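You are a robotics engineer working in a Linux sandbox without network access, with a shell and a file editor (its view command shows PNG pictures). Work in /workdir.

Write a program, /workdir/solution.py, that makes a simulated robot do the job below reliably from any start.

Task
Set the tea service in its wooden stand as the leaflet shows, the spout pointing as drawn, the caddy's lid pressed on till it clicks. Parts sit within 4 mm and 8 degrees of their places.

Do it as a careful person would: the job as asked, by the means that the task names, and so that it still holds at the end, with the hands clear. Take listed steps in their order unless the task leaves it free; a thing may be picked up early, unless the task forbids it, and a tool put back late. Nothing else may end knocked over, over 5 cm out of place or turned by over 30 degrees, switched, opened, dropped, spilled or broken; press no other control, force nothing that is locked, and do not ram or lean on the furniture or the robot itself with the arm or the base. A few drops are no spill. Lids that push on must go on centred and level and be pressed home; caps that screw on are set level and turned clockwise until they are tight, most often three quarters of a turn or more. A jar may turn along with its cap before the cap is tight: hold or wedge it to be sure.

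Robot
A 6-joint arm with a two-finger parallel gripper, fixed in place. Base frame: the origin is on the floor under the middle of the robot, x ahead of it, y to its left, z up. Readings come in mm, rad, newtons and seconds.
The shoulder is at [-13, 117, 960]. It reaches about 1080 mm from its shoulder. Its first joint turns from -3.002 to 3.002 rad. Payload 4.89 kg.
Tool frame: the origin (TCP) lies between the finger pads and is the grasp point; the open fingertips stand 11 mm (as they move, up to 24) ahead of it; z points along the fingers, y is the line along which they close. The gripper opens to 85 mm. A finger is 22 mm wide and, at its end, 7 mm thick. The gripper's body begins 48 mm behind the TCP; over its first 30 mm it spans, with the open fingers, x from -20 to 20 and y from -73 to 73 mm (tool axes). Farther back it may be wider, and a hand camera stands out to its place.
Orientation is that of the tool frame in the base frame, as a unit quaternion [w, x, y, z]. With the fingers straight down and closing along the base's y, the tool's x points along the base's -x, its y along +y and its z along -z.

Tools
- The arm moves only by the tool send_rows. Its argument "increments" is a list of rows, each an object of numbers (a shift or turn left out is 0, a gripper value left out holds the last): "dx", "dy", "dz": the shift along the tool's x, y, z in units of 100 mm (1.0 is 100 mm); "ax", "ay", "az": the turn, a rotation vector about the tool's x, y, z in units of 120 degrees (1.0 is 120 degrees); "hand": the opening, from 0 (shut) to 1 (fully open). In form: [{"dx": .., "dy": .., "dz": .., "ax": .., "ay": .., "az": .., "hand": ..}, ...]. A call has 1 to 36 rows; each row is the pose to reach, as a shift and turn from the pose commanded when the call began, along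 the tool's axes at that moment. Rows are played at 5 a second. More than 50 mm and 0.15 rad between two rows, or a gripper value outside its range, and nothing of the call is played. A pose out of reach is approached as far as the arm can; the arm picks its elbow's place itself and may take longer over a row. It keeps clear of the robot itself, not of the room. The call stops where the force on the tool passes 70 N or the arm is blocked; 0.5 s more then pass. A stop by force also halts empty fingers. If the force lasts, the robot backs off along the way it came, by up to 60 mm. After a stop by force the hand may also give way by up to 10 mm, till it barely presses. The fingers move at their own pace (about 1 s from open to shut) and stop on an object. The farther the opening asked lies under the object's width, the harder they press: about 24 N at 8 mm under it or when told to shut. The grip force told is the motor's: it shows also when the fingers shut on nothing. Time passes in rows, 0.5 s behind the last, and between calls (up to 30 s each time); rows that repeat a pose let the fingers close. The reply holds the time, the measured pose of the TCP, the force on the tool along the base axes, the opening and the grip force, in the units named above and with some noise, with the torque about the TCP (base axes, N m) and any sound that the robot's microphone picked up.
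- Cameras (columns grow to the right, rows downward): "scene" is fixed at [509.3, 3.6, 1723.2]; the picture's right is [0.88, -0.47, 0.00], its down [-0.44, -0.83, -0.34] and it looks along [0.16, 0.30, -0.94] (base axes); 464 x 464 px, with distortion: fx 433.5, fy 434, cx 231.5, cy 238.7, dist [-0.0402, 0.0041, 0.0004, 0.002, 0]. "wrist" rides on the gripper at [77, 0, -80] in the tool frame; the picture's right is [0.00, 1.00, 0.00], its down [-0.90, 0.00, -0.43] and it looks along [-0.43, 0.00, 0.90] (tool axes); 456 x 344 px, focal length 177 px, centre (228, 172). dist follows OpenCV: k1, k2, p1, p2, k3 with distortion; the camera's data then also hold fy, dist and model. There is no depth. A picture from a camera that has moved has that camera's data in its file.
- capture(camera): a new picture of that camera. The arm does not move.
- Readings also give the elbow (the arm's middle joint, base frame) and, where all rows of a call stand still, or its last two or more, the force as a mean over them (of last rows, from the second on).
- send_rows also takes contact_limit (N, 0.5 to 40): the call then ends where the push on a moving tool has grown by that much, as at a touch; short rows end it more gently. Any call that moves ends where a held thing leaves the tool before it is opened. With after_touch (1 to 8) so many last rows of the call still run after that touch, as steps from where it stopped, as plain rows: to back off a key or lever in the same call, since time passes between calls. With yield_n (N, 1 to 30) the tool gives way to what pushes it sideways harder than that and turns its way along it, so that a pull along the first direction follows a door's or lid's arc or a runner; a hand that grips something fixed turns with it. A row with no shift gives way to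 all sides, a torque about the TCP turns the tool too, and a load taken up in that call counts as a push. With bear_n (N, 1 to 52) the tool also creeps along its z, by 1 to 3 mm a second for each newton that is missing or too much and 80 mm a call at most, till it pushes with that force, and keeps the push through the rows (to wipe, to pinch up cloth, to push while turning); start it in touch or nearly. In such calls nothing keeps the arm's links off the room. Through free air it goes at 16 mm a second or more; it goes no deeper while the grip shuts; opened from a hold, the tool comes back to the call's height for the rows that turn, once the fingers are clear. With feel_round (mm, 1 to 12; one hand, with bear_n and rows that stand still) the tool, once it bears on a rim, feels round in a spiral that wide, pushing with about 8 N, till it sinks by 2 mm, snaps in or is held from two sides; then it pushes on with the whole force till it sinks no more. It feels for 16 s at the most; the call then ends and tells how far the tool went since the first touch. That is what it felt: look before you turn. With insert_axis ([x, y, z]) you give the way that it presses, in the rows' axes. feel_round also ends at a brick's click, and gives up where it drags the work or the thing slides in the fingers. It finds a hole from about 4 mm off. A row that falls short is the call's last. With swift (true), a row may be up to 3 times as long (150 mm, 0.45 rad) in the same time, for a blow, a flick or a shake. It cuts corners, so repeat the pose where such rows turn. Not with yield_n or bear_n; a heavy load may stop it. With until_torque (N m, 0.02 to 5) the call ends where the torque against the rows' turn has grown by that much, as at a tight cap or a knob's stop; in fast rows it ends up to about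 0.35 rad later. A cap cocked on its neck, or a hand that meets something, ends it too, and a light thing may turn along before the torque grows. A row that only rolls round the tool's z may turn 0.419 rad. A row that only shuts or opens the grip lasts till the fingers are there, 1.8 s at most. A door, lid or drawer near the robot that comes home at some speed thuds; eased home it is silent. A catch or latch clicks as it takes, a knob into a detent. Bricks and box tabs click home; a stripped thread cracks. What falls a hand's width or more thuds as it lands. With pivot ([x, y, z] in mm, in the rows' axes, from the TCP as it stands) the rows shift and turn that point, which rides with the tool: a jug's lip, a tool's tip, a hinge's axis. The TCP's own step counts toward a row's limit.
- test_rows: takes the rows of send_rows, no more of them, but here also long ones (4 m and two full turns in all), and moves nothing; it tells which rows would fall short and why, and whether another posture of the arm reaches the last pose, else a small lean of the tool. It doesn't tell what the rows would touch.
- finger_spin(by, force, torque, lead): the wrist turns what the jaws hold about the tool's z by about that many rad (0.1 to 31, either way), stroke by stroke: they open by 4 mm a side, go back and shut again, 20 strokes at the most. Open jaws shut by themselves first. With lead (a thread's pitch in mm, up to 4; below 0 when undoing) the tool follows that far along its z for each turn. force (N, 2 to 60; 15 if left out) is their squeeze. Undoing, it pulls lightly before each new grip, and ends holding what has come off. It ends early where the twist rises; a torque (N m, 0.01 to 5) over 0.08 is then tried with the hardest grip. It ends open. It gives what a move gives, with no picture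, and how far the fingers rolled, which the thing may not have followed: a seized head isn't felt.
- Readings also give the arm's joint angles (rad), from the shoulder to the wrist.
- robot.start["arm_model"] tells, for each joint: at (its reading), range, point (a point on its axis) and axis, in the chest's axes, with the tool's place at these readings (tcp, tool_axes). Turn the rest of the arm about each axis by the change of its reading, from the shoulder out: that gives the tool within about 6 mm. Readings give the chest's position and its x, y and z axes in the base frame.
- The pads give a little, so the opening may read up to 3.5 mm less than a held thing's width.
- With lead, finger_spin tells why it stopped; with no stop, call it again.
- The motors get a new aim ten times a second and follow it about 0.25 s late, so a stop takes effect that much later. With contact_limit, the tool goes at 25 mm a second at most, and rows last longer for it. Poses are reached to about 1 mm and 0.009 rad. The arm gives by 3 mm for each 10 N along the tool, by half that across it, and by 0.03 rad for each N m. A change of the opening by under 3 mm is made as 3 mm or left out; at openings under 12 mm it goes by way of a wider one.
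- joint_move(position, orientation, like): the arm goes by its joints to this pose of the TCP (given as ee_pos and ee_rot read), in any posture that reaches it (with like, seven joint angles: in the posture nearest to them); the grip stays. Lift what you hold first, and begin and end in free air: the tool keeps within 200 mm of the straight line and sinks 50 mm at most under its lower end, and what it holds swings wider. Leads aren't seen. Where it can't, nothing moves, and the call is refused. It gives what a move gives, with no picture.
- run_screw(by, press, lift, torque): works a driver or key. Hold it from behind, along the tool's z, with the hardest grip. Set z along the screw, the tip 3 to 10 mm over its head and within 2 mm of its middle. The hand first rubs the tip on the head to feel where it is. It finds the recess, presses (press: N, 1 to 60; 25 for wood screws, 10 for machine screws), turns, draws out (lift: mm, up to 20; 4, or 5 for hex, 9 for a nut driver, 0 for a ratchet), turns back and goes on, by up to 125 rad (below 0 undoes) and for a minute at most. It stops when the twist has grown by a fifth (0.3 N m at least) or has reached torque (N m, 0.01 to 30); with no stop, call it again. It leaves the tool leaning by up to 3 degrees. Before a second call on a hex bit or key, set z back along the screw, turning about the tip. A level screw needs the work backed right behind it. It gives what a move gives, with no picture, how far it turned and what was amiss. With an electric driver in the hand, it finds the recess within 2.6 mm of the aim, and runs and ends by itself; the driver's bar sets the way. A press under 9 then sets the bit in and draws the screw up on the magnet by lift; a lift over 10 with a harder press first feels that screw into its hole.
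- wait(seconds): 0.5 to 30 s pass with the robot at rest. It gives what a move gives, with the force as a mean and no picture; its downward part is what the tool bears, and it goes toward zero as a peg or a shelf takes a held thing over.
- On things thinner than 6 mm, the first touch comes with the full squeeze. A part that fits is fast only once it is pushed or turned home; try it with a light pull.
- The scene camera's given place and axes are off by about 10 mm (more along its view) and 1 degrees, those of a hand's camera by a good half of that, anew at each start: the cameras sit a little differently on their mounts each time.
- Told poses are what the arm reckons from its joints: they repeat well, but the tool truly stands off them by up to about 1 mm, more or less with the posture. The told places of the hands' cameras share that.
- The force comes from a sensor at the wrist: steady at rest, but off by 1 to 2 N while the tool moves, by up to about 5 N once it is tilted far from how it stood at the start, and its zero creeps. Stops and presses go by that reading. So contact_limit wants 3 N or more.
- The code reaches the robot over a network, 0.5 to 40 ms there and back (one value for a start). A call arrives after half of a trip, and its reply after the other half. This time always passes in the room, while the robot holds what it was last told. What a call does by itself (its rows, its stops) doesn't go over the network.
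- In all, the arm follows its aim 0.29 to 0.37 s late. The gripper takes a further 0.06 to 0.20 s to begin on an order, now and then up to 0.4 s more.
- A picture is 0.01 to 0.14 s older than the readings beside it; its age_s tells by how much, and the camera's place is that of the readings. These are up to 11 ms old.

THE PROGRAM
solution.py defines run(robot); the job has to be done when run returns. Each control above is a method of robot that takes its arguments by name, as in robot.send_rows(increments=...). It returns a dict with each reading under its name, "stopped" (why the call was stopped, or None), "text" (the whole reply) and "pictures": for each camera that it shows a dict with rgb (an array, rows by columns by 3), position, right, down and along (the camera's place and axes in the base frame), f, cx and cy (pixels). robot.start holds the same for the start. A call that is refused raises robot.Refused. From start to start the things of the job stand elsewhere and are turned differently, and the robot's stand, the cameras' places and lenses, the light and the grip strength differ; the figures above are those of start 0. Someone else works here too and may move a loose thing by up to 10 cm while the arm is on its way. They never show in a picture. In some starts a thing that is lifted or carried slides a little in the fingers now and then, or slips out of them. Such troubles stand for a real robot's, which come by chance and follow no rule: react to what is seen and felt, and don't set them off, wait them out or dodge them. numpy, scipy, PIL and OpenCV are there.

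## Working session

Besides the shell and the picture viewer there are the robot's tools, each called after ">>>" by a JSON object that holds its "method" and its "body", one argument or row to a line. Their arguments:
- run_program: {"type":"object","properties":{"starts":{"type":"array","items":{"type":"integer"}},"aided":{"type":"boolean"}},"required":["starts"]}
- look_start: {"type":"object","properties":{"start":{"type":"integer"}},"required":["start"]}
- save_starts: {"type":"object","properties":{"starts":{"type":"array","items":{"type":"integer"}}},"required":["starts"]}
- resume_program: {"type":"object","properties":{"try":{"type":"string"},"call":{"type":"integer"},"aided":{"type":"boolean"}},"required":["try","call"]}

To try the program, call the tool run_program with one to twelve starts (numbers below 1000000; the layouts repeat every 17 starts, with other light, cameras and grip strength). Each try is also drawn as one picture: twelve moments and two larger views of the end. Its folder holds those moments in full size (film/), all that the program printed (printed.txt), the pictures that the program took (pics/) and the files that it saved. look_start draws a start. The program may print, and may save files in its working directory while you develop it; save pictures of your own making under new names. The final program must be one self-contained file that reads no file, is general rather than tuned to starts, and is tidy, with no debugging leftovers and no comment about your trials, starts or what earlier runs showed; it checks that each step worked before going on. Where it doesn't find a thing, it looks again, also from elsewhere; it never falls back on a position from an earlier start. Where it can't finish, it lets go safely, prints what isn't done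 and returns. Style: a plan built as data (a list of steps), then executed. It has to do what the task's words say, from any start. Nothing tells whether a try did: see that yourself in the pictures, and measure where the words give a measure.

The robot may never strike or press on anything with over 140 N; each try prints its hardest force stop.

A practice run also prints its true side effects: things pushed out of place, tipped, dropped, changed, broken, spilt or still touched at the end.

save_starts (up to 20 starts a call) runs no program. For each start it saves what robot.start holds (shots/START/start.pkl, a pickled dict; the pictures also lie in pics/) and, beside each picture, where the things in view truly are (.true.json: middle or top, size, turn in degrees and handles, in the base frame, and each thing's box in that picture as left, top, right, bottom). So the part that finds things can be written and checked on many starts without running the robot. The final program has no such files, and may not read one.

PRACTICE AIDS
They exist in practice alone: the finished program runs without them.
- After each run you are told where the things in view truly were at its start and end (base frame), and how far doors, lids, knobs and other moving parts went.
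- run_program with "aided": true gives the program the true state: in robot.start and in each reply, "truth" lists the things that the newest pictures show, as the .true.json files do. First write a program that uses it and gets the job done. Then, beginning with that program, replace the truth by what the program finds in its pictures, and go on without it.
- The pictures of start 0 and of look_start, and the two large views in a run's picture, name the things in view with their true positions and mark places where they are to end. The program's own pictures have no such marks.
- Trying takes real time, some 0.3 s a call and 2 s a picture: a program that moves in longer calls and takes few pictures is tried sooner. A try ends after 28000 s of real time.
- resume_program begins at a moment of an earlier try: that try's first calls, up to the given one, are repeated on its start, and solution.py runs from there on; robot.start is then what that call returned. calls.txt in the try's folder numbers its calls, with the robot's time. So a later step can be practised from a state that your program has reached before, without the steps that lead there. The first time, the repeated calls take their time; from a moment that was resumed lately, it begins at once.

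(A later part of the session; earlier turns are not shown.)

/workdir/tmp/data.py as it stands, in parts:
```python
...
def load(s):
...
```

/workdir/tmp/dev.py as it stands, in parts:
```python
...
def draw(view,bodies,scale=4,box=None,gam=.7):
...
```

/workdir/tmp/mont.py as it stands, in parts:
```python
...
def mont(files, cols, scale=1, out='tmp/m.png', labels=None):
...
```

```bash
cd /workdir && cat src/a_geometry.py src/b_shapes.py
```

```text
"""Sets the tea service in its wooden stand, in the order of the leaflet.

The hand camera is calibrated on the stand.  Every part is then found by fitting its
shape to several pictures, gripped, measured again in the hand, lowered into its place
by feel and checked there.  Lengths are in mm, poses are 4 x 4 matrices in the base frame.
"""
from collections import namedtuple

import cv2
import numpy as np
from scipy import ndimage
from scipy.spatial.transform import Rotation

UP = np.array([0.0, 0.0, 1.0])


# ------------------------------------------------------------------ poses

def unit(v):
    v = np.asarray(v, float)
    return v / np.maximum(np.linalg.norm(v, axis=-1, keepdims=True), 1e-12)


def turn(vector):
    """The rotation matrix of a rotation vector."""
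    return cv2.Rodrigues(np.asarray(vector, float))[0]


def turn_vector(matrix):
    return Rotation.from_matrix(matrix).as_rotvec()


def about_z(degrees):
    return turn(UP * np.radians(degrees))


def heading(degrees):
    return about_z(degrees)[:, 0]


def bearing(v):
    return float(np.degrees(np.arctan2(v[1], v[0])))


def wrap(degrees):
    return (degrees + 180.0) % 360.0 - 180.0


def tipped(degrees, toward):
    """The rotation that tips the vertical toward a bearing."""
    return turn(heading(toward + 90) * np.radians(degrees))


def angle_between(a, b):
    return float(np.degrees(np.arccos(np.clip(np.dot(a, b), -1, 1))))


def pose(place=(0, 0, 0), axes=None):
    result = np.eye(4)
    result[:3, 3] = place
    if axes is not None:
        result[:3, :3] = axes
    return result


def inverse(p):
    return pose(-p[:3, :3].T @ p[:3, 3], p[:3, :3].T)


def carry(p, points):
    """Points given in the frame p, in the frame that p is given in."""
    return np.asarray(points, float) @ p[:3, :3].T + p[:3, 3]


def shifted(p, by):
    return pose(p[:3, 3] + by, p[:3, :3])


def tilt_of(p):
    return angle_between(p[:3, 2], UP)


def levelled(p):
    """The pose p stood upright by the shortest turn."""
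    return pose(p[:3, 3], tipped(-tilt_of(p), bearing(p[:3, 2])) @ p[:3, :3])


def circle(count):
    a = (np.arange(count) + 0.5) * 2 * np.pi / count
    return np.stack([np.cos(a), np.sin(a), np.zeros(count)], 1)


# ------------------------------------------------------------------ shapes

(NOTHING, GLAZE, WHITE, CLAY, HOLLOW, LACQUER, TEA, GOLD, GILT, STEEL, SHEEN, MESH,
 WALNUT, POCKET, FELT, BOARD) = range(16)

Edges = namedtuple("Edges", "points across before beyond")


class Solid:
    """A turned part.  Its profile runs from the foot's middle up the outside and down
    the inside, as (radius, height, material of the next face); tubes are lines of
    (x, height, radius) for a spout or a handle."""

    def __init__(self, profile, tubes=()):
        rows = np.array(profile, float)
        self.r, self.z = rows[:, 0], rows[:, 1]
        self.radius, self.height = self.r.max(), self.z.max()
        self.middle = UP * self.height / 2
        dr, dz = np.diff(self.r), np.diff(self.z)
        self.normals = unit(np.stack([dz, -dr], 1))
        self.rise = np.where(dz == 0, 0.01, dz)
        self.slope = dr / self.rise
        beads, runs = [np.zeros((0, 3))], [np.zeros((0, 3))]
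        for tube in map(np.array, tubes):
            for a, b in zip(tube[:-1], tube[1:]):
                beads.append(np.linspace(a, b, int(np.linalg.norm(b - a) / 2.5) + 2)[1:])
                runs.append(np.tile(unit([b[0] - a[0], 0, b[1] - a[1]]), (len(beads[-1]), 1)))
        beads, self.bead_runs = np.vstack(beads), np.vstack(runs)
        self.beads = np.stack([beads[:, 0], 0 * beads[:, 0], beads[:, 1]], 1)
        self.bead_radii = beads[:, 2]
        self.materials = np.concatenate([rows[:-1, 2], [rows[1, 2]] * len(beads), [NOTHING]]).astype(int)
        self.span = max(np.hypot(self.r, self.z - self.height / 2).max(),
                        (np.linalg.norm(self.beads - self.middle, axis=1) + self.bead_radii).max(initial=0))
        hull = cv2.convexHull(np.float32(np.vstack([rows[:, :2], rows[:, :2] * [-1, 1]])))[:, 0].astype(float)
        side = np.roll(hull, -1, 0) - hull
        self.hull_normals = unit(np.stack([side[:, 1], -side[:, 0]], 1))
        self.hull_offsets = (self.hull_normals * hull).sum(1)
        rings = [circle(20) * r + UP * z for r, z in hull if r > 0]
        self.skin = np.vstack(rings + [self.beads + d * self.bead_radii[:, None] for d in (UP, -UP)])

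    def cast(self, eye, rays):
        """How far unit rays from the eye go, and the material that they meet."""
        at_eye = self.r[:-1] + self.slope * (eye[2] - self.z[:-1])
        grow = rays[:, 2:] * self.slope
        a = (rays[:, :2] ** 2).sum(1, keepdims=True) - grow ** 2
        b = (rays[:, :2] @ eye[:2])[:, None] - grow * at_eye
        with np.errstate(all="ignore"):
            root = np.sqrt(b * b - a * (eye[:2] @ eye[:2] - at_eye ** 2))
            both = np.stack([(-b - root) / a, (-b + root) / a])
            share = (eye[2] + both * rays[:, 2:] - self.z[:-1]) / self.rise
            depth = np.where((share >= 0) & (share <= 1) & (both > 0), both, np.inf).min(0)
            if len(self.beads):
                offset = self.beads - eye
                along = rays @ offset.T
                half = np.sqrt(along ** 2 - (offset ** 2).sum(1) + self.bead_radii ** 2)
                depth = np.hstack([depth, np.where(half > 0, along - half, np.inf)])
        nearest = depth.min(1)
        return nearest, self.materials[np.where(np.isfinite(nearest), depth.argmin(1), -1)]

    def lines(self, eye, spacing):
        """Points of rings and outlines, with their directions and outward normals."""
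        for i in np.flatnonzero(self.r[1:-1] > 0) + 1:
            ring = circle(int(np.clip(2 * np.pi * self.r[i] / spacing, 8, 64)))
            n = unit(self.normals[i - 1] + self.normals[i])
            yield ring * self.r[i] + UP * self.z[i], ring[:, [1, 0, 2]] * [-1, 1, 0], ring * n[0] + UP * n[1]
        away, toward = np.hypot(eye[0], eye[1]), np.arctan2(eye[1], eye[0])
        for i, (nr, nz) in enumerate(self.normals):
            cosine = (nr * self.r[i] + nz * (self.z[i] - eye[2])) / (max(nr, 1e-9) * away + 1e-9)
            count = int(round(np.hypot(self.r[i + 1] - self.r[i], self.rise[i]) / spacing))
            if abs(cosine) < 1 and count:
                share = (np.arange(count)[:, None] + 0.5) / count
                for a in (toward - np.arccos(cosine), toward + np.arccos(cosine)):
                    out = np.array([np.cos(a), np.sin(a), 0])
                    run = out * (self.r[i + 1] - self.r[i]) + UP * self.rise[i]
                    yield (out * self.r[i] + UP * self.z[i] + share * run,
                           np.tile(run, (count, 1)), np.tile(out * nr + UP * nz, (count, 1)))
        if len(self.beads):
            out = unit(np.cross(self.bead_runs, self.beads - eye))
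            for side in (out, -out):
                yield self.beads + side * self.bead_radii[:, None], self.bead_runs, side

    def distance(self, points):
        """About how far points are from the part, taken as filled."""
        flat = np.stack([np.hypot(points[..., 0], points[..., 1]), points[..., 2]], -1)
        result = (flat @ self.hull_normals.T - self.hull_offsets).max(-1)
        for bead, radius in zip(self.beads[::2], self.bead_radii[::2]):
            result = np.minimum(result, np.linalg.norm(points - bead, axis=-1) - radius)
        return result


class Slab:
    """A flat block with round pockets (x, y, radius); its origin is the middle of its top."""

    def __init__(self, size, material, pockets=(), depth=0.0):
        self.size, self.material, self.depth = np.array(size, float), material, depth
        self.pockets = np.array(pockets, float).reshape(-1, 3)
        self.middle = -UP * self.size[2] / 2
        self.span = np.linalg.norm(self.size) / 2

    def cast(self, eye, rays):
        with np.errstate(all="ignore"):
            walls = np.stack([(self.middle + s * self.size / 2 - eye) / rays for s in (-1, 1)])
            enter, leave = walls.min(0).max(1), walls.max(0).min(1)
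            hit = (enter < leave) & (enter > 0)
            depth, material = np.where(hit, enter, np.inf), np.where(hit, self.material, NOTHING)
            to_top, to_floor = -eye[2] / rays[:, 2], (-self.depth - eye[2]) / rays[:, 2]
            level = (rays[:, :2] ** 2).sum(1)
            for x, y, radius in self.pockets:
                offset = np.array([x, y]) - eye[:2]
                along = rays[:, :2] @ offset / level
                half = np.sqrt(along ** 2 - (offset @ offset - radius ** 2) / level)
                inside = hit & (np.abs(to_top - along) < half)
                depth = np.where(inside, np.minimum(to_floor, along + half), depth)
                material = np.where(inside, np.where(to_floor < along + half, FELT, POCKET), material)
        return depth, material

    def lines(self, eye, spacing):
        corners = np.array([[1, 1, 0], [-1, 1, 0], [-1, -1, 0], [1, -1, 0]]) * self.size / 2
        for a, b in zip(corners, np.roll(corners, -1, 0)):
            points = np.linspace(a, b, int(np.linalg.norm(b - a) / spacing / 2) + 3)[1:-1]
            run, out = np.tile(b - a, (len(points), 1)), np.tile(unit(a + b), (len(points), 1))
            yield points, run, unit(out + UP)
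            if len(self.pockets):
                yield points - UP * self.size[2], run, out
        for x, y, radius in self.pockets:
            ring = circle(int(np.clip(2 * np.pi * radius / spacing, 8, 40)))
            for drop in (0, self.depth):
                yield ring * radius + [x, y, -drop], ring[:, [1, 0, 2]] * [-1, 1, 0], unit(UP - ring)

    def distance(self, points):
        result = (np.abs(points - self.middle) - self.size / 2).max(-1)
        return result


def visible_edges(shape, eye, pixel):
    """The edges of a shape that show from the eye, a pixel being so many mm wide there."""
    points, runs, normals = map(np.vstack, zip(*shape.lines(eye, 2.5 * pixel)))
    sight = points + 0.2 * normals - eye
    seen = shape.cast(eye, unit(sight))[0] > np.linalg.norm(sight, axis=1) - 0.05
    points, runs = points[seen], runs[seen]
    across = unit(np.cross(runs, points - eye))
    offsets = np.array([-0.25, 0.25, -1.2, 1.2])[:, None, None] * pixel
    depth, material = shape.cast(eye, unit(points + offsets * across - eye).reshape(-1, 3))
    depth, material = np.minimum(depth, 1e4).reshape(4, -1), material.reshape(4, -1)
    keep = (material[0] != material[1]) | (np.abs(depth[0] - depth[1]) > 8)
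    flip = depth[0] > depth[1]
    across[flip] *= -1
    before = np.where(flip, material[3], material[2])
    beyond = np.where(flip, material[2], material[3])
    return Edges(points[keep], across[keep], before[keep], beyond[keep])


POCKETS = {"teapot": (-66, 33, 37), "pitcher": (36, 36, 27.9), "caddy": (103.1, 36, 24),
           "cup 1": (-102, -50, 22.5), "cup 2": (-34, -50, 22.5),
           "cup 3": (34, -50, 22.5), "cup 4": (102, -50, 22.5)}
STAND = Slab((280, 170, 32), WALNUT, list(POCKETS.values()), depth=15)
TRAY = Slab((600, 310, 9), BOARD)

SHAPES = {
    "teapot": Solid([(0, 0, CLAY), (31, 0, CLAY), (34.8, 4.5, CLAY), (35.7, 30, CLAY), (33.8, 37.5, CLAY),
                     (24.8, 52.6, CLAY), (22, 53, HOLLOW), (32, 29, HOLLOW), (31, 4, HOLLOW), (0, 4, HOLLOW)],
                    [[(-35, 28, 6.8), (-44, 32, 6), (-50.5, 37.5, 5.3), (-56, 49, 4)],
                     [(33, 44.5, 3.2), (47, 47, 3.2), (52.5, 44.5, 3.2), (55, 37, 3.2), (53, 29.5, 3.2),
                      (48, 26, 3.2), (35, 24.5, 3.2)]]),
    "teapot lid": Solid([(0, 0, CLAY), (21.2, 0, CLAY), (21.2, 7.3, CLAY), (26.6, 7.3, CLAY), (26.7, 10.8, CLAY),
                         (9, 16.4, CLAY), (4.5, 16.5, CLAY), (4.5, 20, CLAY), (8, 20.5, CLAY), (7.7, 28, CLAY),
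                         (0, 29, CLAY)]),
    "pitcher": Solid([(0, 0, GLAZE), (23, 0, GLAZE), (25.9, 3.5, GLAZE), (27.3, 62.2, GLAZE), (24.4, 62.2, WHITE),
                      (23, 4, WHITE), (0, 4, WHITE)]),
    "strainer": Solid([(0, 0, STEEL), (14.8, 0, STEEL), (22.7, 20, STEEL), (28.7, 20, STEEL), (29, 29.3, SHEEN),
                       (26, 29.5, STEEL), (19, 20, STEEL), (13.2, 2.5, MESH), (0, 2.5, MESH)]),
    "caddy": Solid([(0, 0, LACQUER), (22.6, 0, LACQUER), (22.8, 62, LACQUER), (19.6, 62, HOLLOW), (20, 49.5, TEA),
                    (0, 49.5, TEA)]),
    "caddy lid": Solid([(0, 0, GOLD), (19.3, 0, GOLD), (19.5, 6, GOLD), (23, 6, GOLD), (23, 18, GILT),
                        (0, 18.2, GILT)]),
    "cup": Solid([(0, 0, GLAZE), (17.3, 0, GLAZE), (19.9, 3.8, GLAZE), (22.7, 38, GLAZE), (20.5, 38.2, WHITE),
                  (17.5, 4, WHITE), (0, 4, WHITE)]),
}


def fingertip(gap):
    """How far the fingertips stand ahead of the TCP at an opening."""
    return 57.15 * np.sqrt(1 - ((gap / 2 - 5.3) / 57.15) ** 2) - 32.4


def hand_boxes(gap):
    """The hand as boxes (low corner, high corner) in the tool frame: first the fingers'
    pads, backs and links, then the palm, the camera, its counterpart and the wrist."""
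    inner, tip = gap / 2, fingertip(gap)
    boxes = []
    for low, high in [((-11, inner, tip - 37.5), (11, inner + 7, tip)),
                      ((-8, inner + 7, tip - 45), (8, inner + 13.5, tip - 6)),
                      ((-19, inner - 2, tip - 60), (19, inner + 31, tip - 43)),
                      ((-19, 10, -90), (19, min(inner + 45, 73), tip - 60))]:
        boxes += [(low, high), ((low[0], -high[1], low[2]), (high[0], -low[1], high[2]))]
    return np.array(boxes + [((-20, -40, -98), (20, 40, -48)), ((58, -15, -112), (98, 15, -79)),
                             ((-54, -17, -118), (-30, 17, -79)), ((-38, -38, -240), (38, 38, -98))], float)


def box_points(low, high, spacing):
    """Points on the faces of a box."""
    grid = np.stack(np.meshgrid(*[np.linspace(a, b, int((b - a) / spacing) + 2) for a, b in zip(low, high)]), -1)
    points = grid.reshape(-1, 3)
    return points[(np.isclose(points, low) | np.isclose(points, high)).any(1)]
```

```bash
cd /workdir && cat src/c_vision.py src/d_search.py
```

```text
# ------------------------------------------------------------------ pictures

CAMERA_IN_TOOL = pose((77, 0, -80), np.array([[0, 1, 0], [-0.9029, 0, -0.43], [-0.43, 0, 0.9029]]).T)


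# Each material's hues, log(red / green) and log(blue / green), as strokes: from, to, width, share.
FELT_HUE = np.array([0.2, -0.69])
NEUTRAL = (-0.02, -0.02, 0.05, -0.15, 0.035)
HUES = {
    NOTHING: [(-0.17, 0.07, -0.05, -0.03, 0.03, 0.85), (0.0, -0.06, 0.09, -0.2, 0.035, 0.15)],
    GLAZE: [(-0.24, -0.17, 0.1, -0.5, 0.05, 0.8), (-0.1, -0.12, -0.1, -0.35, 0.05, 0.2)],
    WHITE: [(0.02, -0.1, 0.06, -0.22, 0.035, 0.9), (-0.1, -0.2, 0.12, -0.3, 0.05, 0.1)],
    CLAY: [(0.4, -0.24, 0.78, -0.55, 0.065, 1.0)],
    HOLLOW: [(0.5, -0.35, 1.0, -0.7, 0.15, 0.6), (0.8, -0.2, 1.6, -0.4, 0.2, 0.4)],
    LACQUER: [(0.85, -0.55, 1.9, -0.8, 0.2, 0.9), (0.35, -0.2, 0.8, -0.7, 0.12, 0.1)],
    TEA: [(-0.04, -0.26, 0.05, -0.26, 0.05, 0.9), (0.05, -0.26, 0.6, -0.35, 0.06, 0.1)],
    GOLD: [(0.48, -1.0, 0.55, -1.9, 0.1, 0.8), (0.25, -0.8, 0.3, -1.4, 0.1, 0.2)],
    GILT: [(0.3, -1.2, 0.2, -0.95, 0.07, 0.7), (0.2, -0.95, 0.0, -0.45, 0.05, 0.18), (0, -0.45, 0, -0.03, 0.03, 0.12)],
    STEEL: [NEUTRAL + (0.8,), (0.1, -0.25, 0.32, -0.7, 0.05, 0.2)],
    SHEEN: [NEUTRAL + (1.0,)],
    MESH: [NEUTRAL + (1.0,)],
    WALNUT: [(0.1, -0.08, 0.5, -0.38, 0.045, 0.75), (0.45, -0.45, 0.5, -0.9, 0.08, 0.25)],
    POCKET: [(0.42, -0.5, 0.48, -1.1, 0.1, 0.7), (0.2, -0.7, 0.45, -0.3, 0.08, 0.3)],
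    FELT: [(0.19, -0.68, 0.24, -0.72, 0.04, 1.0)],
    BOARD: [(0.17, -0.38, 0.29, -0.56, 0.03, 1.0)],
}
HUE_LOW, HUE_STEP, HUE_CELLS = np.array([-0.6, -2.0]), 0.02, 128
BRIGHTNESS = np.array([10, 16, 25, 40, 70, 140])


def hue_table():
    """Log likelihood of each material, by brightness (dark hues are noisy) and hue."""
    hues = HUE_LOW + HUE_STEP * (np.indices((HUE_CELLS, HUE_CELLS)).transpose(1, 2, 0) + 0.5)
    table = np.full((len(BRIGHTNESS), HUE_CELLS, HUE_CELLS, len(HUES)), 0.15)
    for material, strokes in HUES.items():
        for *ends, width, share in strokes:
            start, run = np.array(ends[:2]), np.subtract(ends[2:], ends[:2])
            nearest = start + np.clip((hues - start) @ run / (run @ run), 0, 1)[..., None] * run
            spread = np.hypot(width, 1.5 / BRIGHTNESS)[:, None, None]
            area = 2 * np.pi * spread ** 2 + 2.5 * spread * np.linalg.norm(run)
            table[..., material] += share / area * np.exp(-0.5 * ((hues - nearest) ** 2).sum(2) / spread ** 2)
    return np.log(table).astype(np.float32)


HUE_TABLE = hue_table()


class Mount:
    """What has been learnt about the hand camera: its offset from the told pose, and its colour cast."""

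    def __init__(self):
        self.error = np.zeros(6)
        self.cast = np.zeros(2)

    @property
    def offset(self):
        return pose(self.error[:3], turn(self.error[3:]))


class View:
    """A picture of the hand camera, prepared for fitting shapes to it."""

    def __init__(self, picture, mount, tool, gap):
        self.rgb, self.mount, self.tool, self.gap = picture["rgb"], mount, tool, gap
        axes = np.array([picture["right"], picture["down"], picture["along"]], float).T
        self.told = pose(picture["position"], Rotation.from_matrix(axes).as_matrix())
        self.focal = float(picture["f"])
        self.centre = np.array([picture["cx"], picture["cy"]]) - 0.5
        smooth = cv2.GaussianBlur(self.rgb.astype(np.float32), (0, 0), 0.7)
        grey = smooth.mean(2)
        self.signal = np.dstack([grey, 1.2 * (smooth[..., 0] - smooth[..., 1]), 0.8 * (smooth[..., 2] - smooth[..., 1])])
        self.level = cv2.GaussianBlur(grey, (0, 0), 2.0) + 20
        self.hue = np.log(smooth[..., [0, 2]] + 4) - np.log(smooth[..., 1:2] + 4)
        self.shade = np.digitize(grey, BRIGHTNESS[1:] * 0.8).astype(np.uint8)
        self.free = self.unhidden()

    @property
    def pose(self):
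        return self.told @ self.mount.offset

    def project(self, points):
        local = carry(inverse(self.pose), points)
        return local[..., :2] / np.maximum(local[..., 2:], 1.0) * self.focal + self.centre

    def rays(self, pixels):
        flat = (pixels - self.centre) / self.focal
        return unit(np.column_stack([flat, np.ones(len(flat))])) @ self.pose[:3, :3].T

    def likelihood(self, rows, columns):
        """The log likelihood of every material at these pixels."""
        cell = np.clip((self.hue[rows, columns] - self.mount.cast - HUE_LOW) / HUE_STEP, 0, HUE_CELLS - 1).astype(int)
        return HUE_TABLE[self.shade[rows, columns], cell[..., 0], cell[..., 1]]

    def unhidden(self):
        """The part of the picture that the hand doesn't cover."""
        free = np.zeros(self.rgb.shape[:2], np.uint8)
        free[2:-2, 2:-2] = 1
        margin = 1.5 if self.mount.error.any() else 7.0
        for low, high in hand_boxes(self.gap)[:9]:
            corners = box_points(np.maximum(low, -80) - margin, high + margin, 1e3)
            outline = cv2.convexHull(np.int32(self.project(carry(self.tool, corners)).round()))
            cv2.fillConvexPoly(free, outline, 0)
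        return free.astype(np.float32)


def sample(image, pixels):
    """The picture's values at rows of pixels (any number of rows, by any number of columns)."""
    return cv2.remap(image, np.float32(pixels), None, cv2.INTER_LINEAR, borderMode=cv2.BORDER_REPLICATE)


Body = namedtuple("Body", "shape pose")


def hidden(eye, points, others):
    """Which points lie behind other bodies."""
    result = np.zeros(len(points), bool)
    far = np.linalg.norm(points - eye, axis=1)
    rays = (points - eye) / far[:, None]
    for shape, place in others:
        offset = carry(place, shape.middle) - eye
        near = np.flatnonzero(offset @ offset - (rays @ offset) ** 2 < shape.span ** 2)
        if len(near):
            depth = shape.cast(carry(inverse(place), eye), rays[near] @ place[:3, :3])[0]
            result[near[depth < far[near] - 2]] = True
    return result


class Outline:
    """The edges of a body in one view."""

    def __init__(self, view, body, others=()):
        eye = view.pose[:3, 3]
        local = carry(inverse(body.pose), eye)
        edges = visible_edges(body.shape, local, np.linalg.norm(local - body.shape.middle) / view.focal)
        points = carry(body.pose, edges.points)
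        keep = (points - eye) @ view.pose[:3, 2] > 20
        if keep.any():
            keep &= (sample(view.free, view.project(points)[None])[0] > 0.99) & ~hidden(eye, points, others)
        self.view, self.edges = view, Edges(*(column[keep] for column in edges))
        self.count = int(keep.sum())

    def place(self, body_pose):
        """The edge points in the room and in the picture, and the edges' normals there."""
        points = carry(body_pose, self.edges.points)
        axes = self.view.pose[:3, :3]
        normals = unit((self.edges.across @ body_pose[:3, :3].T @ axes)[:, :2])
        return points, self.view.project(points), normals

    def evidence(self, pixels, normals, steps):
        """How much the picture looks like each edge, at steps along its normal (0 to 1)."""
        view = self.view
        line = pixels[:, None] + steps[None, :, None] * normals[:, None]
        along = (normals[:, ::-1] * [-1, 1])[:, None]
        change = sum(sample(view.signal, line + 0.6 * normals[:, None] + k * along)
                     - sample(view.signal, line - 0.6 * normals[:, None] + k * along) for k in (-1, 0, 1)) / 3
        strength = np.linalg.norm(change, axis=2) / sample(view.level, line) * (sample(view.free, line) > 0.99)
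        return strength

    def matches(self, body_pose, width):
        """For each edge: how far the picture's edge lies from it, in pixels, and a weight."""
        points, pixels, normals = self.place(body_pose)
        steps = np.arange(-2.5 * width - 1, 2.5 * width + 1.01, 0.5)
        strength = self.evidence(pixels, normals, steps)
        left, mid, right = strength[:, :-2], strength[:, 1:-1], strength[:, 2:]
        peaks = (mid > left) & (mid >= right)
        where = steps[1:-1] + 0.25 * (right - left) / np.maximum(2 * mid - left - right, 1e-6) * peaks
        weight = peaks * mid ** 2 / (mid ** 2 + 0.08 ** 2) * np.exp(-0.5 * (where / width) ** 2)
        total = weight.sum(1)
        return points, normals, (weight * where).sum(1) / (total + 1e-6), total / (total + 0.15)


def fit(body, views, others=(), widths=(3, 2, 1.4, 1, 0.7), stiffness=(0,) * 6, anchor=None, mount=None):
    """Moves a body till its edges lie on those of the views.  stiffness (shift, then turn)
    ties it to the anchor pose; with a mount, the camera's offset is fitted too."""
    shape, place = body
    anchor = place if anchor is None else anchor
    tie = np.diag(np.concatenate([stiffness, [0.03] * 3, [5e3] * 3]))
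    damping = np.diag([0.05] * 3 + [20.0] * 3 + ([0] * 6 if mount else [1e12] * 6))
    for width in widths:
        outlines = [o for o in (Outline(v, Body(shape, place), others) for v in views) if o.count > 5]
        for _ in range(3):
            middle = carry(place, shape.middle)
            drift = np.concatenate([middle - carry(anchor, shape.middle),
                                    turn_vector(place[:3, :3] @ anchor[:3, :3].T),
                                    mount.error if mount else np.zeros(6)])
            normal, pull = tie + damping, -tie @ drift
            for outline in outlines:
                camera = outline.view.pose
                points, normals, offsets, weights = outline.matches(place, width)
                local = carry(inverse(camera), points)
                slope = np.column_stack([normals, -(normals * local[:, :2]).sum(1) / local[:, 2]])
                slope *= outline.view.focal / local[:, 2:]
                world = slope @ camera[:3, :3].T
                rows = np.hstack([world, np.cross(points - middle, world), -slope, -np.cross(local, slope)])
                normal = normal + rows.T @ (rows * weights[:, None])
                pull = pull + rows.T @ (offsets * weights)
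            step = np.linalg.solve(normal, pull)
            axes = turn(step[3:6]) @ place[:3, :3]
            place = pose(middle + step[:3] - axes @ shape.middle, axes)
            if mount:
                mount.error = mount.error + step[6:]
    return Body(shape, place)


# ------------------------------------------------------------------ finding things

LEVEL = (0, 0, 0, 1e9, 1e9, 0)


def support(body, views, others=()):
    """The share of a body's edges that the views bear out."""
    outlines = [o for o in (Outline(v, body, others) for v in views) if o.count > 5]
    weights = [o.matches(body.pose, 0.7)[3] for o in outlines]
    return float(np.concatenate(weights).mean()) if weights else 0.0


def ground_grid(middle, half, cell, height):
    """Points of a level square, as an array of x by y by 3."""
    steps = np.arange(-half, half + cell / 2, cell)
    x, y = np.meshgrid(middle[0] + steps, middle[1] + steps, indexing="ij")
    return np.dstack([x, y, np.full(x.shape, height)])


def find_stand(view, heights):
    """Matches the pattern of the pockets at every turn and height; gives the match and the stand."""
    cell, best = 5.0, (-1.0, None)
    yellow = -view.hue[..., 0] - view.hue[..., 1]
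    spots = ground_grid((0, 0), 165, cell, 0)
    patterns = []
    for degrees in range(0, 360, 4):
        local = spots @ about_z(degrees)
        inside = (np.abs(local[..., :2]) < STAND.size[:2] / 2 - 3).all(2)
        felt = (np.linalg.norm(local[..., None, :2] - STAND.pockets[:, :2], axis=3) < STAND.pockets[:, 2] - 2).any(2)
        pattern = (felt - felt[inside].mean()) * inside
        patterns.append((degrees, np.float32(pattern / np.linalg.norm(pattern)), np.float32(inside)))
    for height in heights:
        grid = ground_grid(view.pose[:2, 3] + [150, 0], 600, cell, height)
        pixels = view.project(grid)
        seen = sample(view.free, pixels)
        picture = np.clip(sample(yellow, pixels), -0.3, 0.6) * seen
        for degrees, pattern, inside in patterns:
            match, total, squares = (cv2.matchTemplate(image, kernel, cv2.TM_CCORR) for image, kernel in
                                     ((picture, pattern), (picture, inside), (picture ** 2, inside)))
            match /= np.sqrt(np.maximum(squares - total ** 2 / inside.sum(), 0) + 4)
            at = np.unravel_index(match.argmax(), match.shape)
            if match[at] > best[0]:
                best = float(match[at]), Body(STAND, pose(grid[tuple(np.add(at, len(spots) // 2))], about_z(degrees)))
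    return best


def colour_cast(stand, views):
    """The camera's colour cast, from the felt in the empty pockets."""
    floors = carry(stand.pose, np.vstack([circle(8) * r / 3 + [x, y, -STAND.depth] for x, y, r in STAND.pockets]))
    hues = []
    for view in views:
        eye, pixels = view.pose[:3, 3], view.project(floors)[None]
        clear = (sample(view.free, pixels)[0] > 0.99) & ~hidden(eye, floors, [stand])
        hues.append(sample(view.hue, pixels)[0][clear])
    return np.median(np.vstack(hues), 0) - FELT_HUE


def find_tray(stand, views):
    """The board under the stand: the place and turn at which it covers most of its colour."""
    cell, height = 4.0, stand.pose[2, 3] - STAND.size[2]
    grid = ground_grid(stand.pose[:2, 3], 600, cell, height)
    votes, count = np.zeros(grid.shape[:2], np.float32), 0.5
    for view in views:
        odds = view.likelihood(slice(None), slice(None))
        pixels = view.project(grid)
        seen = sample(view.free, pixels)
        votes += seen * sample(np.clip(odds[..., BOARD] - odds[..., NOTHING], -2, 2), pixels)
        count = count + seen
    spots, best = ground_grid((0, 0), 340, cell, 0), (-np.inf, None)
    for degrees in range(0, 180, 2):
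        pattern = np.float32((np.abs((spots @ about_z(degrees))[..., :2]) < TRAY.size[:2] / 2).all(2))
        match = cv2.matchTemplate(votes / count, pattern, cv2.TM_CCORR)
        at = np.unravel_index(match.argmax(), match.shape)
        if match[at] > best[0]:
            best = match[at], Body(TRAY, pose(grid[tuple(np.add(at, len(spots) // 2))], about_z(degrees)))
    return fit(best[1], views, [stand], widths=(4, 3, 2, 1.4, 1), stiffness=(0, 0, 1e6, 1e9, 1e9, 0))


class Patch:
    """Around a point: how much better each material explains a view than the known bodies do."""

    def __init__(self, view, middle, radius, known, stride=1):
        self.view, self.stride = view, stride
        eye, size = view.pose[:3, 3], np.array(view.free.shape[::-1])
        box = view.project(middle + box_points([-radius] * 3, [radius] * 3, 1e4))
        self.corner = np.clip(box.min(0), 0, size - 2).astype(int)
        end = np.clip(box.max(0), self.corner + 2, size).astype(int)
        rows, columns = np.mgrid[self.corner[1]:end[1]:stride, self.corner[0]:end[0]:stride]
        rays = view.rays(np.column_stack([columns.ravel(), rows.ravel()]))
        depth, material = np.full(len(rays), np.inf), np.full(len(rays), NOTHING)
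        for shape, place in known:
            offset = carry(place, shape.middle) - eye
            near = np.flatnonzero(offset @ offset - (rays @ offset) ** 2 < shape.span ** 2)
            far, met = shape.cast(carry(inverse(place), eye), rays[near] @ place[:3, :3])
            closer = far < depth[near]
            depth[near[closer]], material[near[closer]] = far[closer], met[closer]
        odds = view.likelihood(rows, columns)
        odds = np.clip(odds - np.take_along_axis(odds, material.reshape(rows.shape + (1,)), 2), -3, 3)
        self.odds = np.pad(odds * view.free[rows, columns, None], ((1, 1), (1, 1), (0, 0)))
        self.depth = np.pad(depth.reshape(rows.shape) * view.free[rows, columns].clip(1e-9), 1)
        self.depth[1:-1, 1:-1][view.free[rows, columns] == 0] = 0

    def at(self, points):
        """The cells that points fall into, and which of the points show."""
        cells = np.clip((self.view.project(points) - self.corner) / self.stride + 1.5,
                        0, np.array(self.depth.shape[::-1]) - 1).astype(int)
        rows, columns = cells[..., 1], cells[..., 0]
        return rows, columns, self.depth[rows, columns] > np.linalg.norm(points - self.view.pose[:3, 3], axis=-1) - 8

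    def gain(self, body, shifts):
        """For each shift of a body: the area that it explains, and the area that shows."""
        shape, place = body
        eye = carry(inverse(place), self.view.pose[:3, 3])
        sight = unit(shape.middle - eye)
        right = unit(np.cross(sight, [0.3, 0.5, 0.81]))
        step = shape.radius / 7
        grid = ground_grid((0, 0), shape.span * 1.1, step, 0).reshape(-1, 3)
        rays = unit(shape.middle + grid[:, :1] * right + grid[:, 1:2] * np.cross(sight, right) - eye)
        depth, material = shape.cast(eye, rays)
        met = material != NOTHING
        rows, columns, shows = self.at(carry(place, eye + rays[met] * depth[met, None]) + shifts[:, None])
        return (self.odds[rows, columns, material[met]] * shows).sum(1) * step ** 2 / 3, shows.sum(1) * step ** 2


def rest_height(point, ground):
    """The height of the furniture under a point; ground is the tray and the stand."""
    tray, stand = ground
    height = tray.pose[2, 3] - TRAY.size[2]
    for shape, place in (tray, stand):
        local = carry(inverse(place), point)
        if (np.abs(local[:2]) < shape.size[:2] / 2).all():
            sunk = (np.linalg.norm(shape.pockets[:, :2] - local[:2], axis=1) < shape.pockets[:, 2] / 3).any()
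            height = place[2, 3] - shape.depth * sunk
    return height


def resting(shape, spot, axes, height):
    """The pose of a shape so turned that lies on a level at this height, with its middle over a spot."""
    lowest = ((shape.skin - shape.middle) @ axes[2]).min()
    return pose(np.array([spot[0], spot[1], height - lowest]) - axes @ shape.middle, axes)


def attitudes(kind):
    """The ways that a part may stand, lean or lie."""
    lying = 55 if kind in ("strainer", "teapot lid") else 87
    axes = [np.eye(3)] + [tipped(20, toward) for toward in range(0, 360, 45)]
    if kind == "teapot":
        return [a @ about_z(spout) for a in axes[:1] + axes[1::2] for spout in range(0, 360, 20)]
    return axes + [tipped(lying, toward) for toward in range(0, 360, 24)] + [tipped(180, 0)]


Sighting = namedtuple("Sighting", "body gain colour edges")


def judge(body, views, known, patches=None):
    """How well a body agrees with the views, in colour and in edges."""
    middle = carry(body.pose, body.shape.middle)
    patches = patches or [Patch(v, middle, body.shape.span, known) for v in views]
    gain, area = np.sum([p.gain(body, np.zeros((1, 3))) for p in patches], 0)[:, 0]
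    edges = support(body, views, known)
    return Sighting(body, (gain + area * (edges - 0.4)) / len(views), gain / max(area, 300), edges)


def best_views(views, point, count):
    """The nearest views that show the surroundings of a point."""
    around = point + circle(12) * 35

    def merit(view):
        return sample(view.free, view.project(around)[None]).mean() ** 3 / np.linalg.norm(point - view.pose[:3, 3])

    ranked = sorted(views, key=merit, reverse=True)[:count]
    return [v for v in ranked if merit(v) > 0.25 * merit(ranked[0])] or ranked[:1]


def search_part(kind, spot, views, known, reach=15):
    """The pose of a part near a spot that agrees best with the views; known begins with the tray and the stand."""
    shape = SHAPES[kind]
    height = rest_height(spot, known[:2])
    middle = np.array([spot[0], spot[1], height + shape.height / 2])
    patches = [Patch(v, middle, shape.span + reach, known) for v in views]
    shifts = ground_grid((0, 0), reach, 3, 0).reshape(-1, 3)
    trials = []
    for axes in attitudes(kind):
        body = Body(shape, resting(shape, spot, axes, height))
        gains = sum(p.gain(body, shifts)[0] for p in patches)
        trials.append((gains.max(), shifted(body.pose, shifts[gains.argmax()])))
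    upright = max((t for t in trials if tilt_of(t[1]) < 1), key=lambda t: t[0])
    leaders = [t for t in sorted(trials, key=lambda t: -t[0])[:4] if t is not upright]
    loose = (0.02, 0.02, 0.3, 30, 30, 30)
    fitted = [fit(Body(shape, place), views, known, (2.5, 1.6, 1, 0.7), loose) for _, place in [upright] + leaders]
    return max((judge(body, views, known, patches) for body in fitted), key=lambda s: s.gain)


def likely_spots(kind, views, known, middle, half, count):
    """Spots where the views show the colours of a part that the known bodies don't explain."""
    shape, cell = SHAPES[kind], 4.0
    grid = ground_grid(middle, half, cell, known[0].pose[2, 3] + shape.height / 2)
    materials = np.setdiff1d(shape.materials, [NOTHING])
    total, seen = np.zeros(grid.shape[:2]), np.full(grid.shape[:2], 0.7)
    for view in views:
        patch = Patch(view, grid[len(grid) // 2, len(grid) // 2], half + 50, known, stride=2)
        rows, columns, shows = patch.at(grid)
        total += patch.odds[..., materials].max(2)[rows, columns] * shows
        seen += shows
    heat = ndimage.gaussian_filter(total / seen, 0.45 * shape.radius / cell)
    heat[TRAY.distance(carry(inverse(known[0].pose), grid)) > 160] = 0
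    peaks = np.argwhere((heat == ndimage.maximum_filter(heat, 9)) & (heat > 0.3))
    return [grid[tuple(at)] for at in sorted(peaks, key=lambda at: -heat[tuple(at)])[:count]]
```

```bash
cd /workdir && cat tmp/dev.py tmp/data.py tmp/t7.py tmp/collect.py tmp/t1.py tmp/mont.py
```

```text
import sys,pickle,glob,json,time
sys.path.insert(0,'/workdir/tmp')
from mont import mont
for f in sorted(glob.glob('/workdir/src/[a-y]_*.py')): exec(compile(open(f).read(),f,'exec'))
np.set_printoptions(precision=2,suppress=True,linewidth=170)
KIND={'clay teapot':'teapot','tea pitcher':'pitcher','tea caddy':'caddy','small tea cup':'cup','teapot lid':'teapot lid','tea strainer':'strainer','caddy lid':'caddy lid'}
def draw(view,bodies,scale=4,box=None,gam=.7):
    im=(255*(view.rgb[...,::-1]/255)**gam).astype(np.uint8).copy()
    im=cv2.resize(im,None,fx=scale,fy=scale,interpolation=cv2.INTER_CUBIC)
    for sh,p in bodies:
        eye=carry(inverse(p),view.pose[:3,3]); px=np.linalg.norm(eye-sh.middle)/view.focal
        e=visible_edges(sh,eye,px)
        for u in view.project(carry(p,e.points)):
            if np.abs(u).max()<2000: cv2.circle(im,tuple(np.round(((u+.5)*scale-.5)).astype(int)),1,(255,255,0),-1)
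    if box is not None:
        c=view.project(carry(bodies[0][1],bodies[0][0].middle)[None])[0]
        im=cv2.getRectSubPix(im,(int(box*scale),int(box*scale)),tuple(map(float,(c+.5)*scale)))
    return im
exec(open('/workdir/tmp/t1.py').read().split("if __name__")[0])
STARTS=(19,20,21,22,24,26,27,12,30,31,15,33)
def load(s):
    D=pickle.load(open(f'/workdir/runs/006_start{s}/log.pkl','rb')); m=Mount()
    t=[t for t in D['truth'] if 'stand' in t['name']][0]
    P=pose(np.array(t['centre'])+[0,0,16],about_z(t['yaw']))
    V=[mkview(l,m) for l in D['log'] if l['tag'] in('cal','high','survey')]
    b=fit(Body(STAND,P),V,widths=(6,4,3,2,1.4,1,.7,.7),stiffness=LEVEL,mount=m)
    V=[mkview(l,m) for l in D['log']]
    things=[t for t in sorted(D['truth'],key=lambda t:-t['centre'][1]) if t['name'] in KIND]
    out=[]
    for i,t in enumerate(things):
        now=[u for u in D['log'][10+2*i]['truth'] if u['name']==t['name']]
        now2=[u for u in D['log'][11+2*i]['truth'] if u['name']==t['name']]
        moved=not(any(u['centre']==t['centre'] for u in now) and any(u['centre']==t['centre'] for u in now2))
        out.append(dict(kind=KIND[t['name']],t=t,views=V[10+2*i:12+2*i],moved=moved))
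    return dict(s=s,mount=m,stand=b,V=V,things=out,D=D)
def truepose(kind,t,toward=0):
    R=tipped(t['tilt'],toward)@about_z(t['yaw'])
    return pose(np.array(t['centre'])-R@SHAPES[kind].middle,R)
exec(open('/workdir/tmp/data.py').read())
for s in STARTS[int(sys.argv[1])::2]:
    d=load(s); V=d['V'][:10]; t0=time.time()
    m0=Mount(); q,b=find_stand(mkview(d['D']['log'][0],m0),[746,776,806]); t1=time.time()
    d['mount'].cast=colour_cast(d['stand'],V)
    tray=find_tray(d['stand'],V); t2=time.time()
    bt=[t for l in d['D']['log'] for t in l['truth'] if 'board' in t['name']][0]
    print(s,'stand',round(q,2),b.pose[:3,3]-d['stand'].pose[:3,3],round(wrap(bearing(b.pose[:3,0])-bearing(d['stand'].pose[:3,0]))),'cast',d['mount'].cast,'tray',tray.pose[:2,3]-bt['centre'][:2],round(bearing(tray.pose[:3,0])-bt['yaw'],1),round(t1-t0,1),round(t2-t1,1))
    known=[tray,d['stand']]
    for kind in SHAPES:
        t0=time.time()
        T=np.array([th['t']['centre'] for th in d['things'] if th['kind']==kind]); txt=''
        for spot in likely_spots(kind,V,known,tray.pose[:2,3],480,7 if kind in('cup','pitcher','strainer') else 3):
            txt+=' %d'%np.linalg.norm(T[:,:2]-spot[:2],axis=1).min()
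        print('   ',kind,txt,'| t',round(time.time()-t0,1),end='')
    print()
import numpy as np, pickle
from scipy.spatial.transform import Rotation as Rot
def q2R(q): return Rot.from_quat([q[1],q[2],q[3],q[0]]).as_matrix()
DOWN=np.diag([-1.,1,-1])
def down(yaw=0,lean=0,lean_dir=None):
    lean_dir=yaw if lean_dir is None else lean_dir
    R=Rot.from_euler('z',yaw,degrees=True).as_matrix()@DOWN
    a=np.radians(lean_dir); ax=np.array([np.sin(a),-np.cos(a),0])
    return Rot.from_rotvec(ax*np.radians(lean)).as_matrix()@R
def reach(p,R):
    W=p-242*R[:,2]-[60,0,960]
    q1=np.arctan2(W[1],W[0])-np.arcsin(133.8/np.hypot(*W[:2]))
    n=np.array([-np.sin(q1),np.cos(q1),0]); a=np.cross(R[:,2],n); a/=np.linalg.norm(a)
    w=W-100*a-133.8*n
    return np.linalg.norm(w)
class Arm:
    def __init__(s,robot):
        s.r=robot; s.last=robot.start; s.hand=1.0; s.log=[]; s.cp=s.p; s.cR=s.R; s.err=[]
    @property
    def p(s): return np.array(s.last['ee_pos'],float)
    @property
    def R(s): return q2R(s.last['ee_rot'])
    def go(s,p,R=None,step=45,hold=1):
        R=s.cR if R is None else R; p=np.array(p,float)
        d=s.cR.T@(p-s.cp); w=Rot.from_matrix(s.cR.T@R).as_rotvec()
        n=int(max(1,np.ceil(np.linalg.norm(d)/step),np.ceil(np.linalg.norm(w)/.14)))
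        fr=list(np.arange(1,n+1)/n)+[1]*hold
        rows=[dict(zip(['dx','dy','dz','ax','ay','az','hand'],map(float,[*(d*f/100),*(w*f/np.radians(120)),s.hand]))) for f in fr]
        s.last=s.r.send_rows(increments=rows); s.cp,s.cR=p,R
        s.err.append([*(s.p-p),*Rot.from_matrix(s.R@R.T).as_rotvec()*1000])
        if s.last['stopped'] or np.linalg.norm(s.p-p)>3: print('go',p,s.last['text']); s.cp,s.cR=s.p,s.R
    def look(s,target,yaw,lean,dist,tag,zmin=865):
        target=np.array(target,float)
        for extra in range(0,60,5):
            out=np.degrees(np.arctan2(target[1],target[0]-60)); a=np.radians(out)
            R=Rot.from_rotvec(np.array([np.sin(a),-np.cos(a),0])*np.radians(extra)).as_matrix()@down(yaw,lean)
            p=target-R@[15-0.2*(dist-100),0,dist]
            if p[2]<zmin: p=p-R[:,2]*(zmin-p[2])/-R[2,2]
            if reach(p,R)<790: break
        s.go(p,R); s.snap(tag)
    def snap(s,tag='',cam='wrist'):
        r=dict(s.r.capture(camera=cam)); r['tag']=tag; r['state']={k:v for k,v in s.last.items() if k not in ('pictures','text')}
        s.log.append(r)
def run(robot):
    A=Arm(robot)
    A.go([580,250,1120],down(0)); A.snap('high')
    T={}
    for t in robot.start['truth']+A.log[0]['truth']: T[(t['name'],tuple(t['centre']))]=t
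    S=np.array([t['centre'] for t in T.values() if 'stand' in t['name']][0])+[0,0,16]
    A.look(S+[-110,-200,0],-30,0,210,'survey')
    A.look(S+[10,-200,0],-30,15,210,'survey')
    A.look(S,-80,20,150,'cal')
    A.look(S,-20,-12,150,'cal')
    A.look(S,0,25,150,'cal')
    A.look(S,100,20,150,'cal')
    A.look(S,60,-12,150,'cal')
    A.look(S+[10,220,0],30,15,210,'survey')
    A.look(S+[-110,220,0],30,0,210,'survey')
    for t in sorted(T.values(),key=lambda t:-t['centre'][1]):
        if 'stand' in t['name'] or 'board' in t['name'] or 'tea' not in t['name'] and 'caddy' not in t['name']: continue
        A.look(t['centre'],50,10,110,t['name']); A.look(t['centre'],-40,10,110,t['name'])
    A.go([500,250,1000],down(0))
    pickle.dump(dict(log=A.log,err=np.array(A.err),truth=list(T.values()),start=robot.start),open('log.pkl','wb'))
exec(open('/workdir/tmp/dev.py').read())
def toolpose(st): q=st['ee_rot']; return pose(st['ee_pos'],Rotation.from_quat([*q[1:],q[0]]).as_matrix())
def mkview(l,m):
    p=l['pictures']['wrist']
    if 'state' in l: return View(p,m,toolpose(l['state']),l['state']['finger_gap'])
    told=pose(p['position'],np.array([p['right'],p['down'],p['along']]).T)
    return View(p,m,told@inverse(CAMERA_IN_TOOL),85.3)
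LEVEL=(0,0,0,1e9,1e9,0)
if __name__=='__main__':
  for s in (19,20,21,22,24,26,27,12,30,31,15,33):
    D=pickle.load(open(f'runs/006_start{s}/log.pkl','rb')); m=Mount()
    t=[t for t in D['truth'] if 'stand' in t['name']][0]
    P=pose(np.array(t['centre'])+[0,0,16],about_z(t['yaw']))
    V=[mkview(l,m) for l in D['log'] if l['tag'] in('cal','high','survey')]
    t0=time.time()
    b=fit(Body(STAND,P),V,widths=(6,4,3,2,1.4,1,.7,.7),stiffness=LEVEL,mount=m)
    r=[]
    for v in V:
        o=Outline(v,b); _,_,off,w=o.matches(b.pose,.7); r.append(np.sqrt((w*off**2).sum()/w.sum()))
    print(s,m.error[:3],np.degrees(m.error[3:]),b.pose[:3,3]-P[:3,3],round(bearing(b.pose[:3,0])-t['yaw'],2),np.array(r),round(time.time()-t0,1))
  mont([draw(v,[b],2) for v in V[3:7]],2,1,'tmp/m0.png')
import cv2, numpy as np, sys
def mont(files, cols, scale=1, out='tmp/m.png', labels=None):
    ims=[cv2.imread(f) if isinstance(f,str) else f for f in files]
    ims=[cv2.resize(i,None,fx=scale,fy=scale,interpolation=cv2.INTER_CUBIC) for i in ims]
    h=max(i.shape[0] for i in ims); w=max(i.shape[1] for i in ims)
    rows=(len(ims)+cols-1)//cols
    M=np.zeros((rows*h,cols*w,3),np.uint8)
    for k,i in enumerate(ims):
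        i=i.copy()
        if labels: cv2.putText(i,str(labels[k]),(5,20),0,0.6,(0,0,255),2)
        M[k//cols*h:k//cols*h+i.shape[0],k%cols*w:k%cols*w+i.shape[1]]=i
    cv2.imwrite(out,M)
```

View /workdir/start0/pics/000_scene.png

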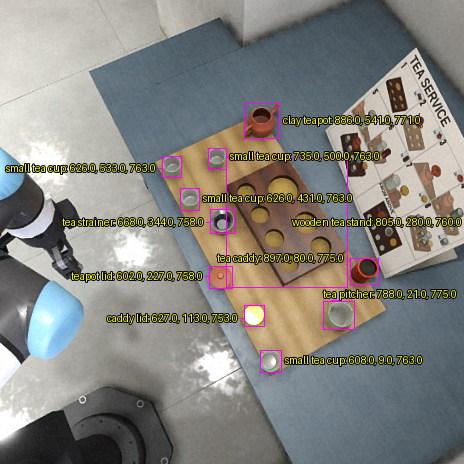

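```bash
cd /workdir && export OMP_NUM_THREADS=1 OPENBLAS_NUM_THREADS=1 && cat > tmp/t8.py <<'E'
exec(open('/workdir/tmp/data.py').read())
d=load(int(sys.argv[1]))
mont([draw(v,[],1) for v in d['V'][:10]],4,1,'tmp/m0.png')
for t in d['D']['truth']: print(t)
E
python tmp/t8.py 33
```

```text
{'name': 'wooden tea stand', 'centre': [805.0, 330.0, 760.0], 'size': [280.0, 170.0, 32.0], 'yaw': -90.0, 'tilt': 0, 'foot_top_z': [744.0, 776.0]}
{'name': 'clay teapot', 'centre': [830.0, 559.0, 771.0], 'size': [123.0, 70.0, 53.0], 'yaw': -90.0, 'tilt': 0, 'foot_top_z': [744.0, 797.0]}
{'name': 'tea pitcher', 'centre': [828.0, 73.0, 775.0], 'size': [55.0, 54.0, 62.0], 'yaw': -35.0, 'tilt': 0, 'foot_top_z': [744.0, 806.0]}
{'name': 'tea caddy', 'centre': [681.0, 138.0, 775.0], 'size': [46.0, 46.0, 62.0], 'yaw': 117.0, 'tilt': 0, 'foot_top_z': [744.0, 806.0]}
{'name': 'small tea cup', 'centre': [681.0, 544.0, 763.0], 'size': [46.0, 45.0, 38.0], 'yaw': -69.0, 'tilt': 0, 'foot_top_z': [744.0, 782.0]}
{'name': 'small tea cup', 'centre': [560.0, 573.0, 756.0], 'size': [46.0, 45.0, 38.0], 'yaw': 87.0, 'tilt': 86, 'foot_top_z': [723.0, 789.0]}
{'name': 'small tea cup', 'centre': [598.0, 469.0, 763.0], 'size': [46.0, 45.0, 38.0], 'yaw': -137.0, 'tilt': 0, 'foot_top_z': [744.0, 782.0]}
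{'name': 'small tea cup', 'centre': [560.0, 110.0, 756.0], 'size': [46.0, 45.0, 38.0], 'yaw': -85.0, 'tilt': 85, 'foot_top_z': [723.0, 789.0]}
{'name': 'teapot lid', 'centre': [663.0, 289.0, 758.0], 'size': [54.0, 54.0, 29.0], 'yaw': -59.0, 'tilt': 0, 'foot_top_z': [744.0, 773.0]}
{'name': 'tea strainer', 'centre': [597.0, 380.0, 758.0], 'size': [58.0, 58.0, 29.0], 'yaw': 52.0, 'tilt': 0, 'foot_top_z': [744.0, 773.0]}
{'name': 'caddy lid', 'centre': [598.0, 199.0, 753.0], 'size': [47.0, 47.0, 18.0], 'yaw': -59.0, 'tilt': 0, 'foot_top_z': [744.0, 762.0]}
{'name': 'tea things board', 'centre': [750.0, 330.0, 739.0], 'size': [600.0, 310.0, 9.0], 'yaw': -90.0, 'tilt': 0, 'foot_top_z': [735.0, 744.0]}
```

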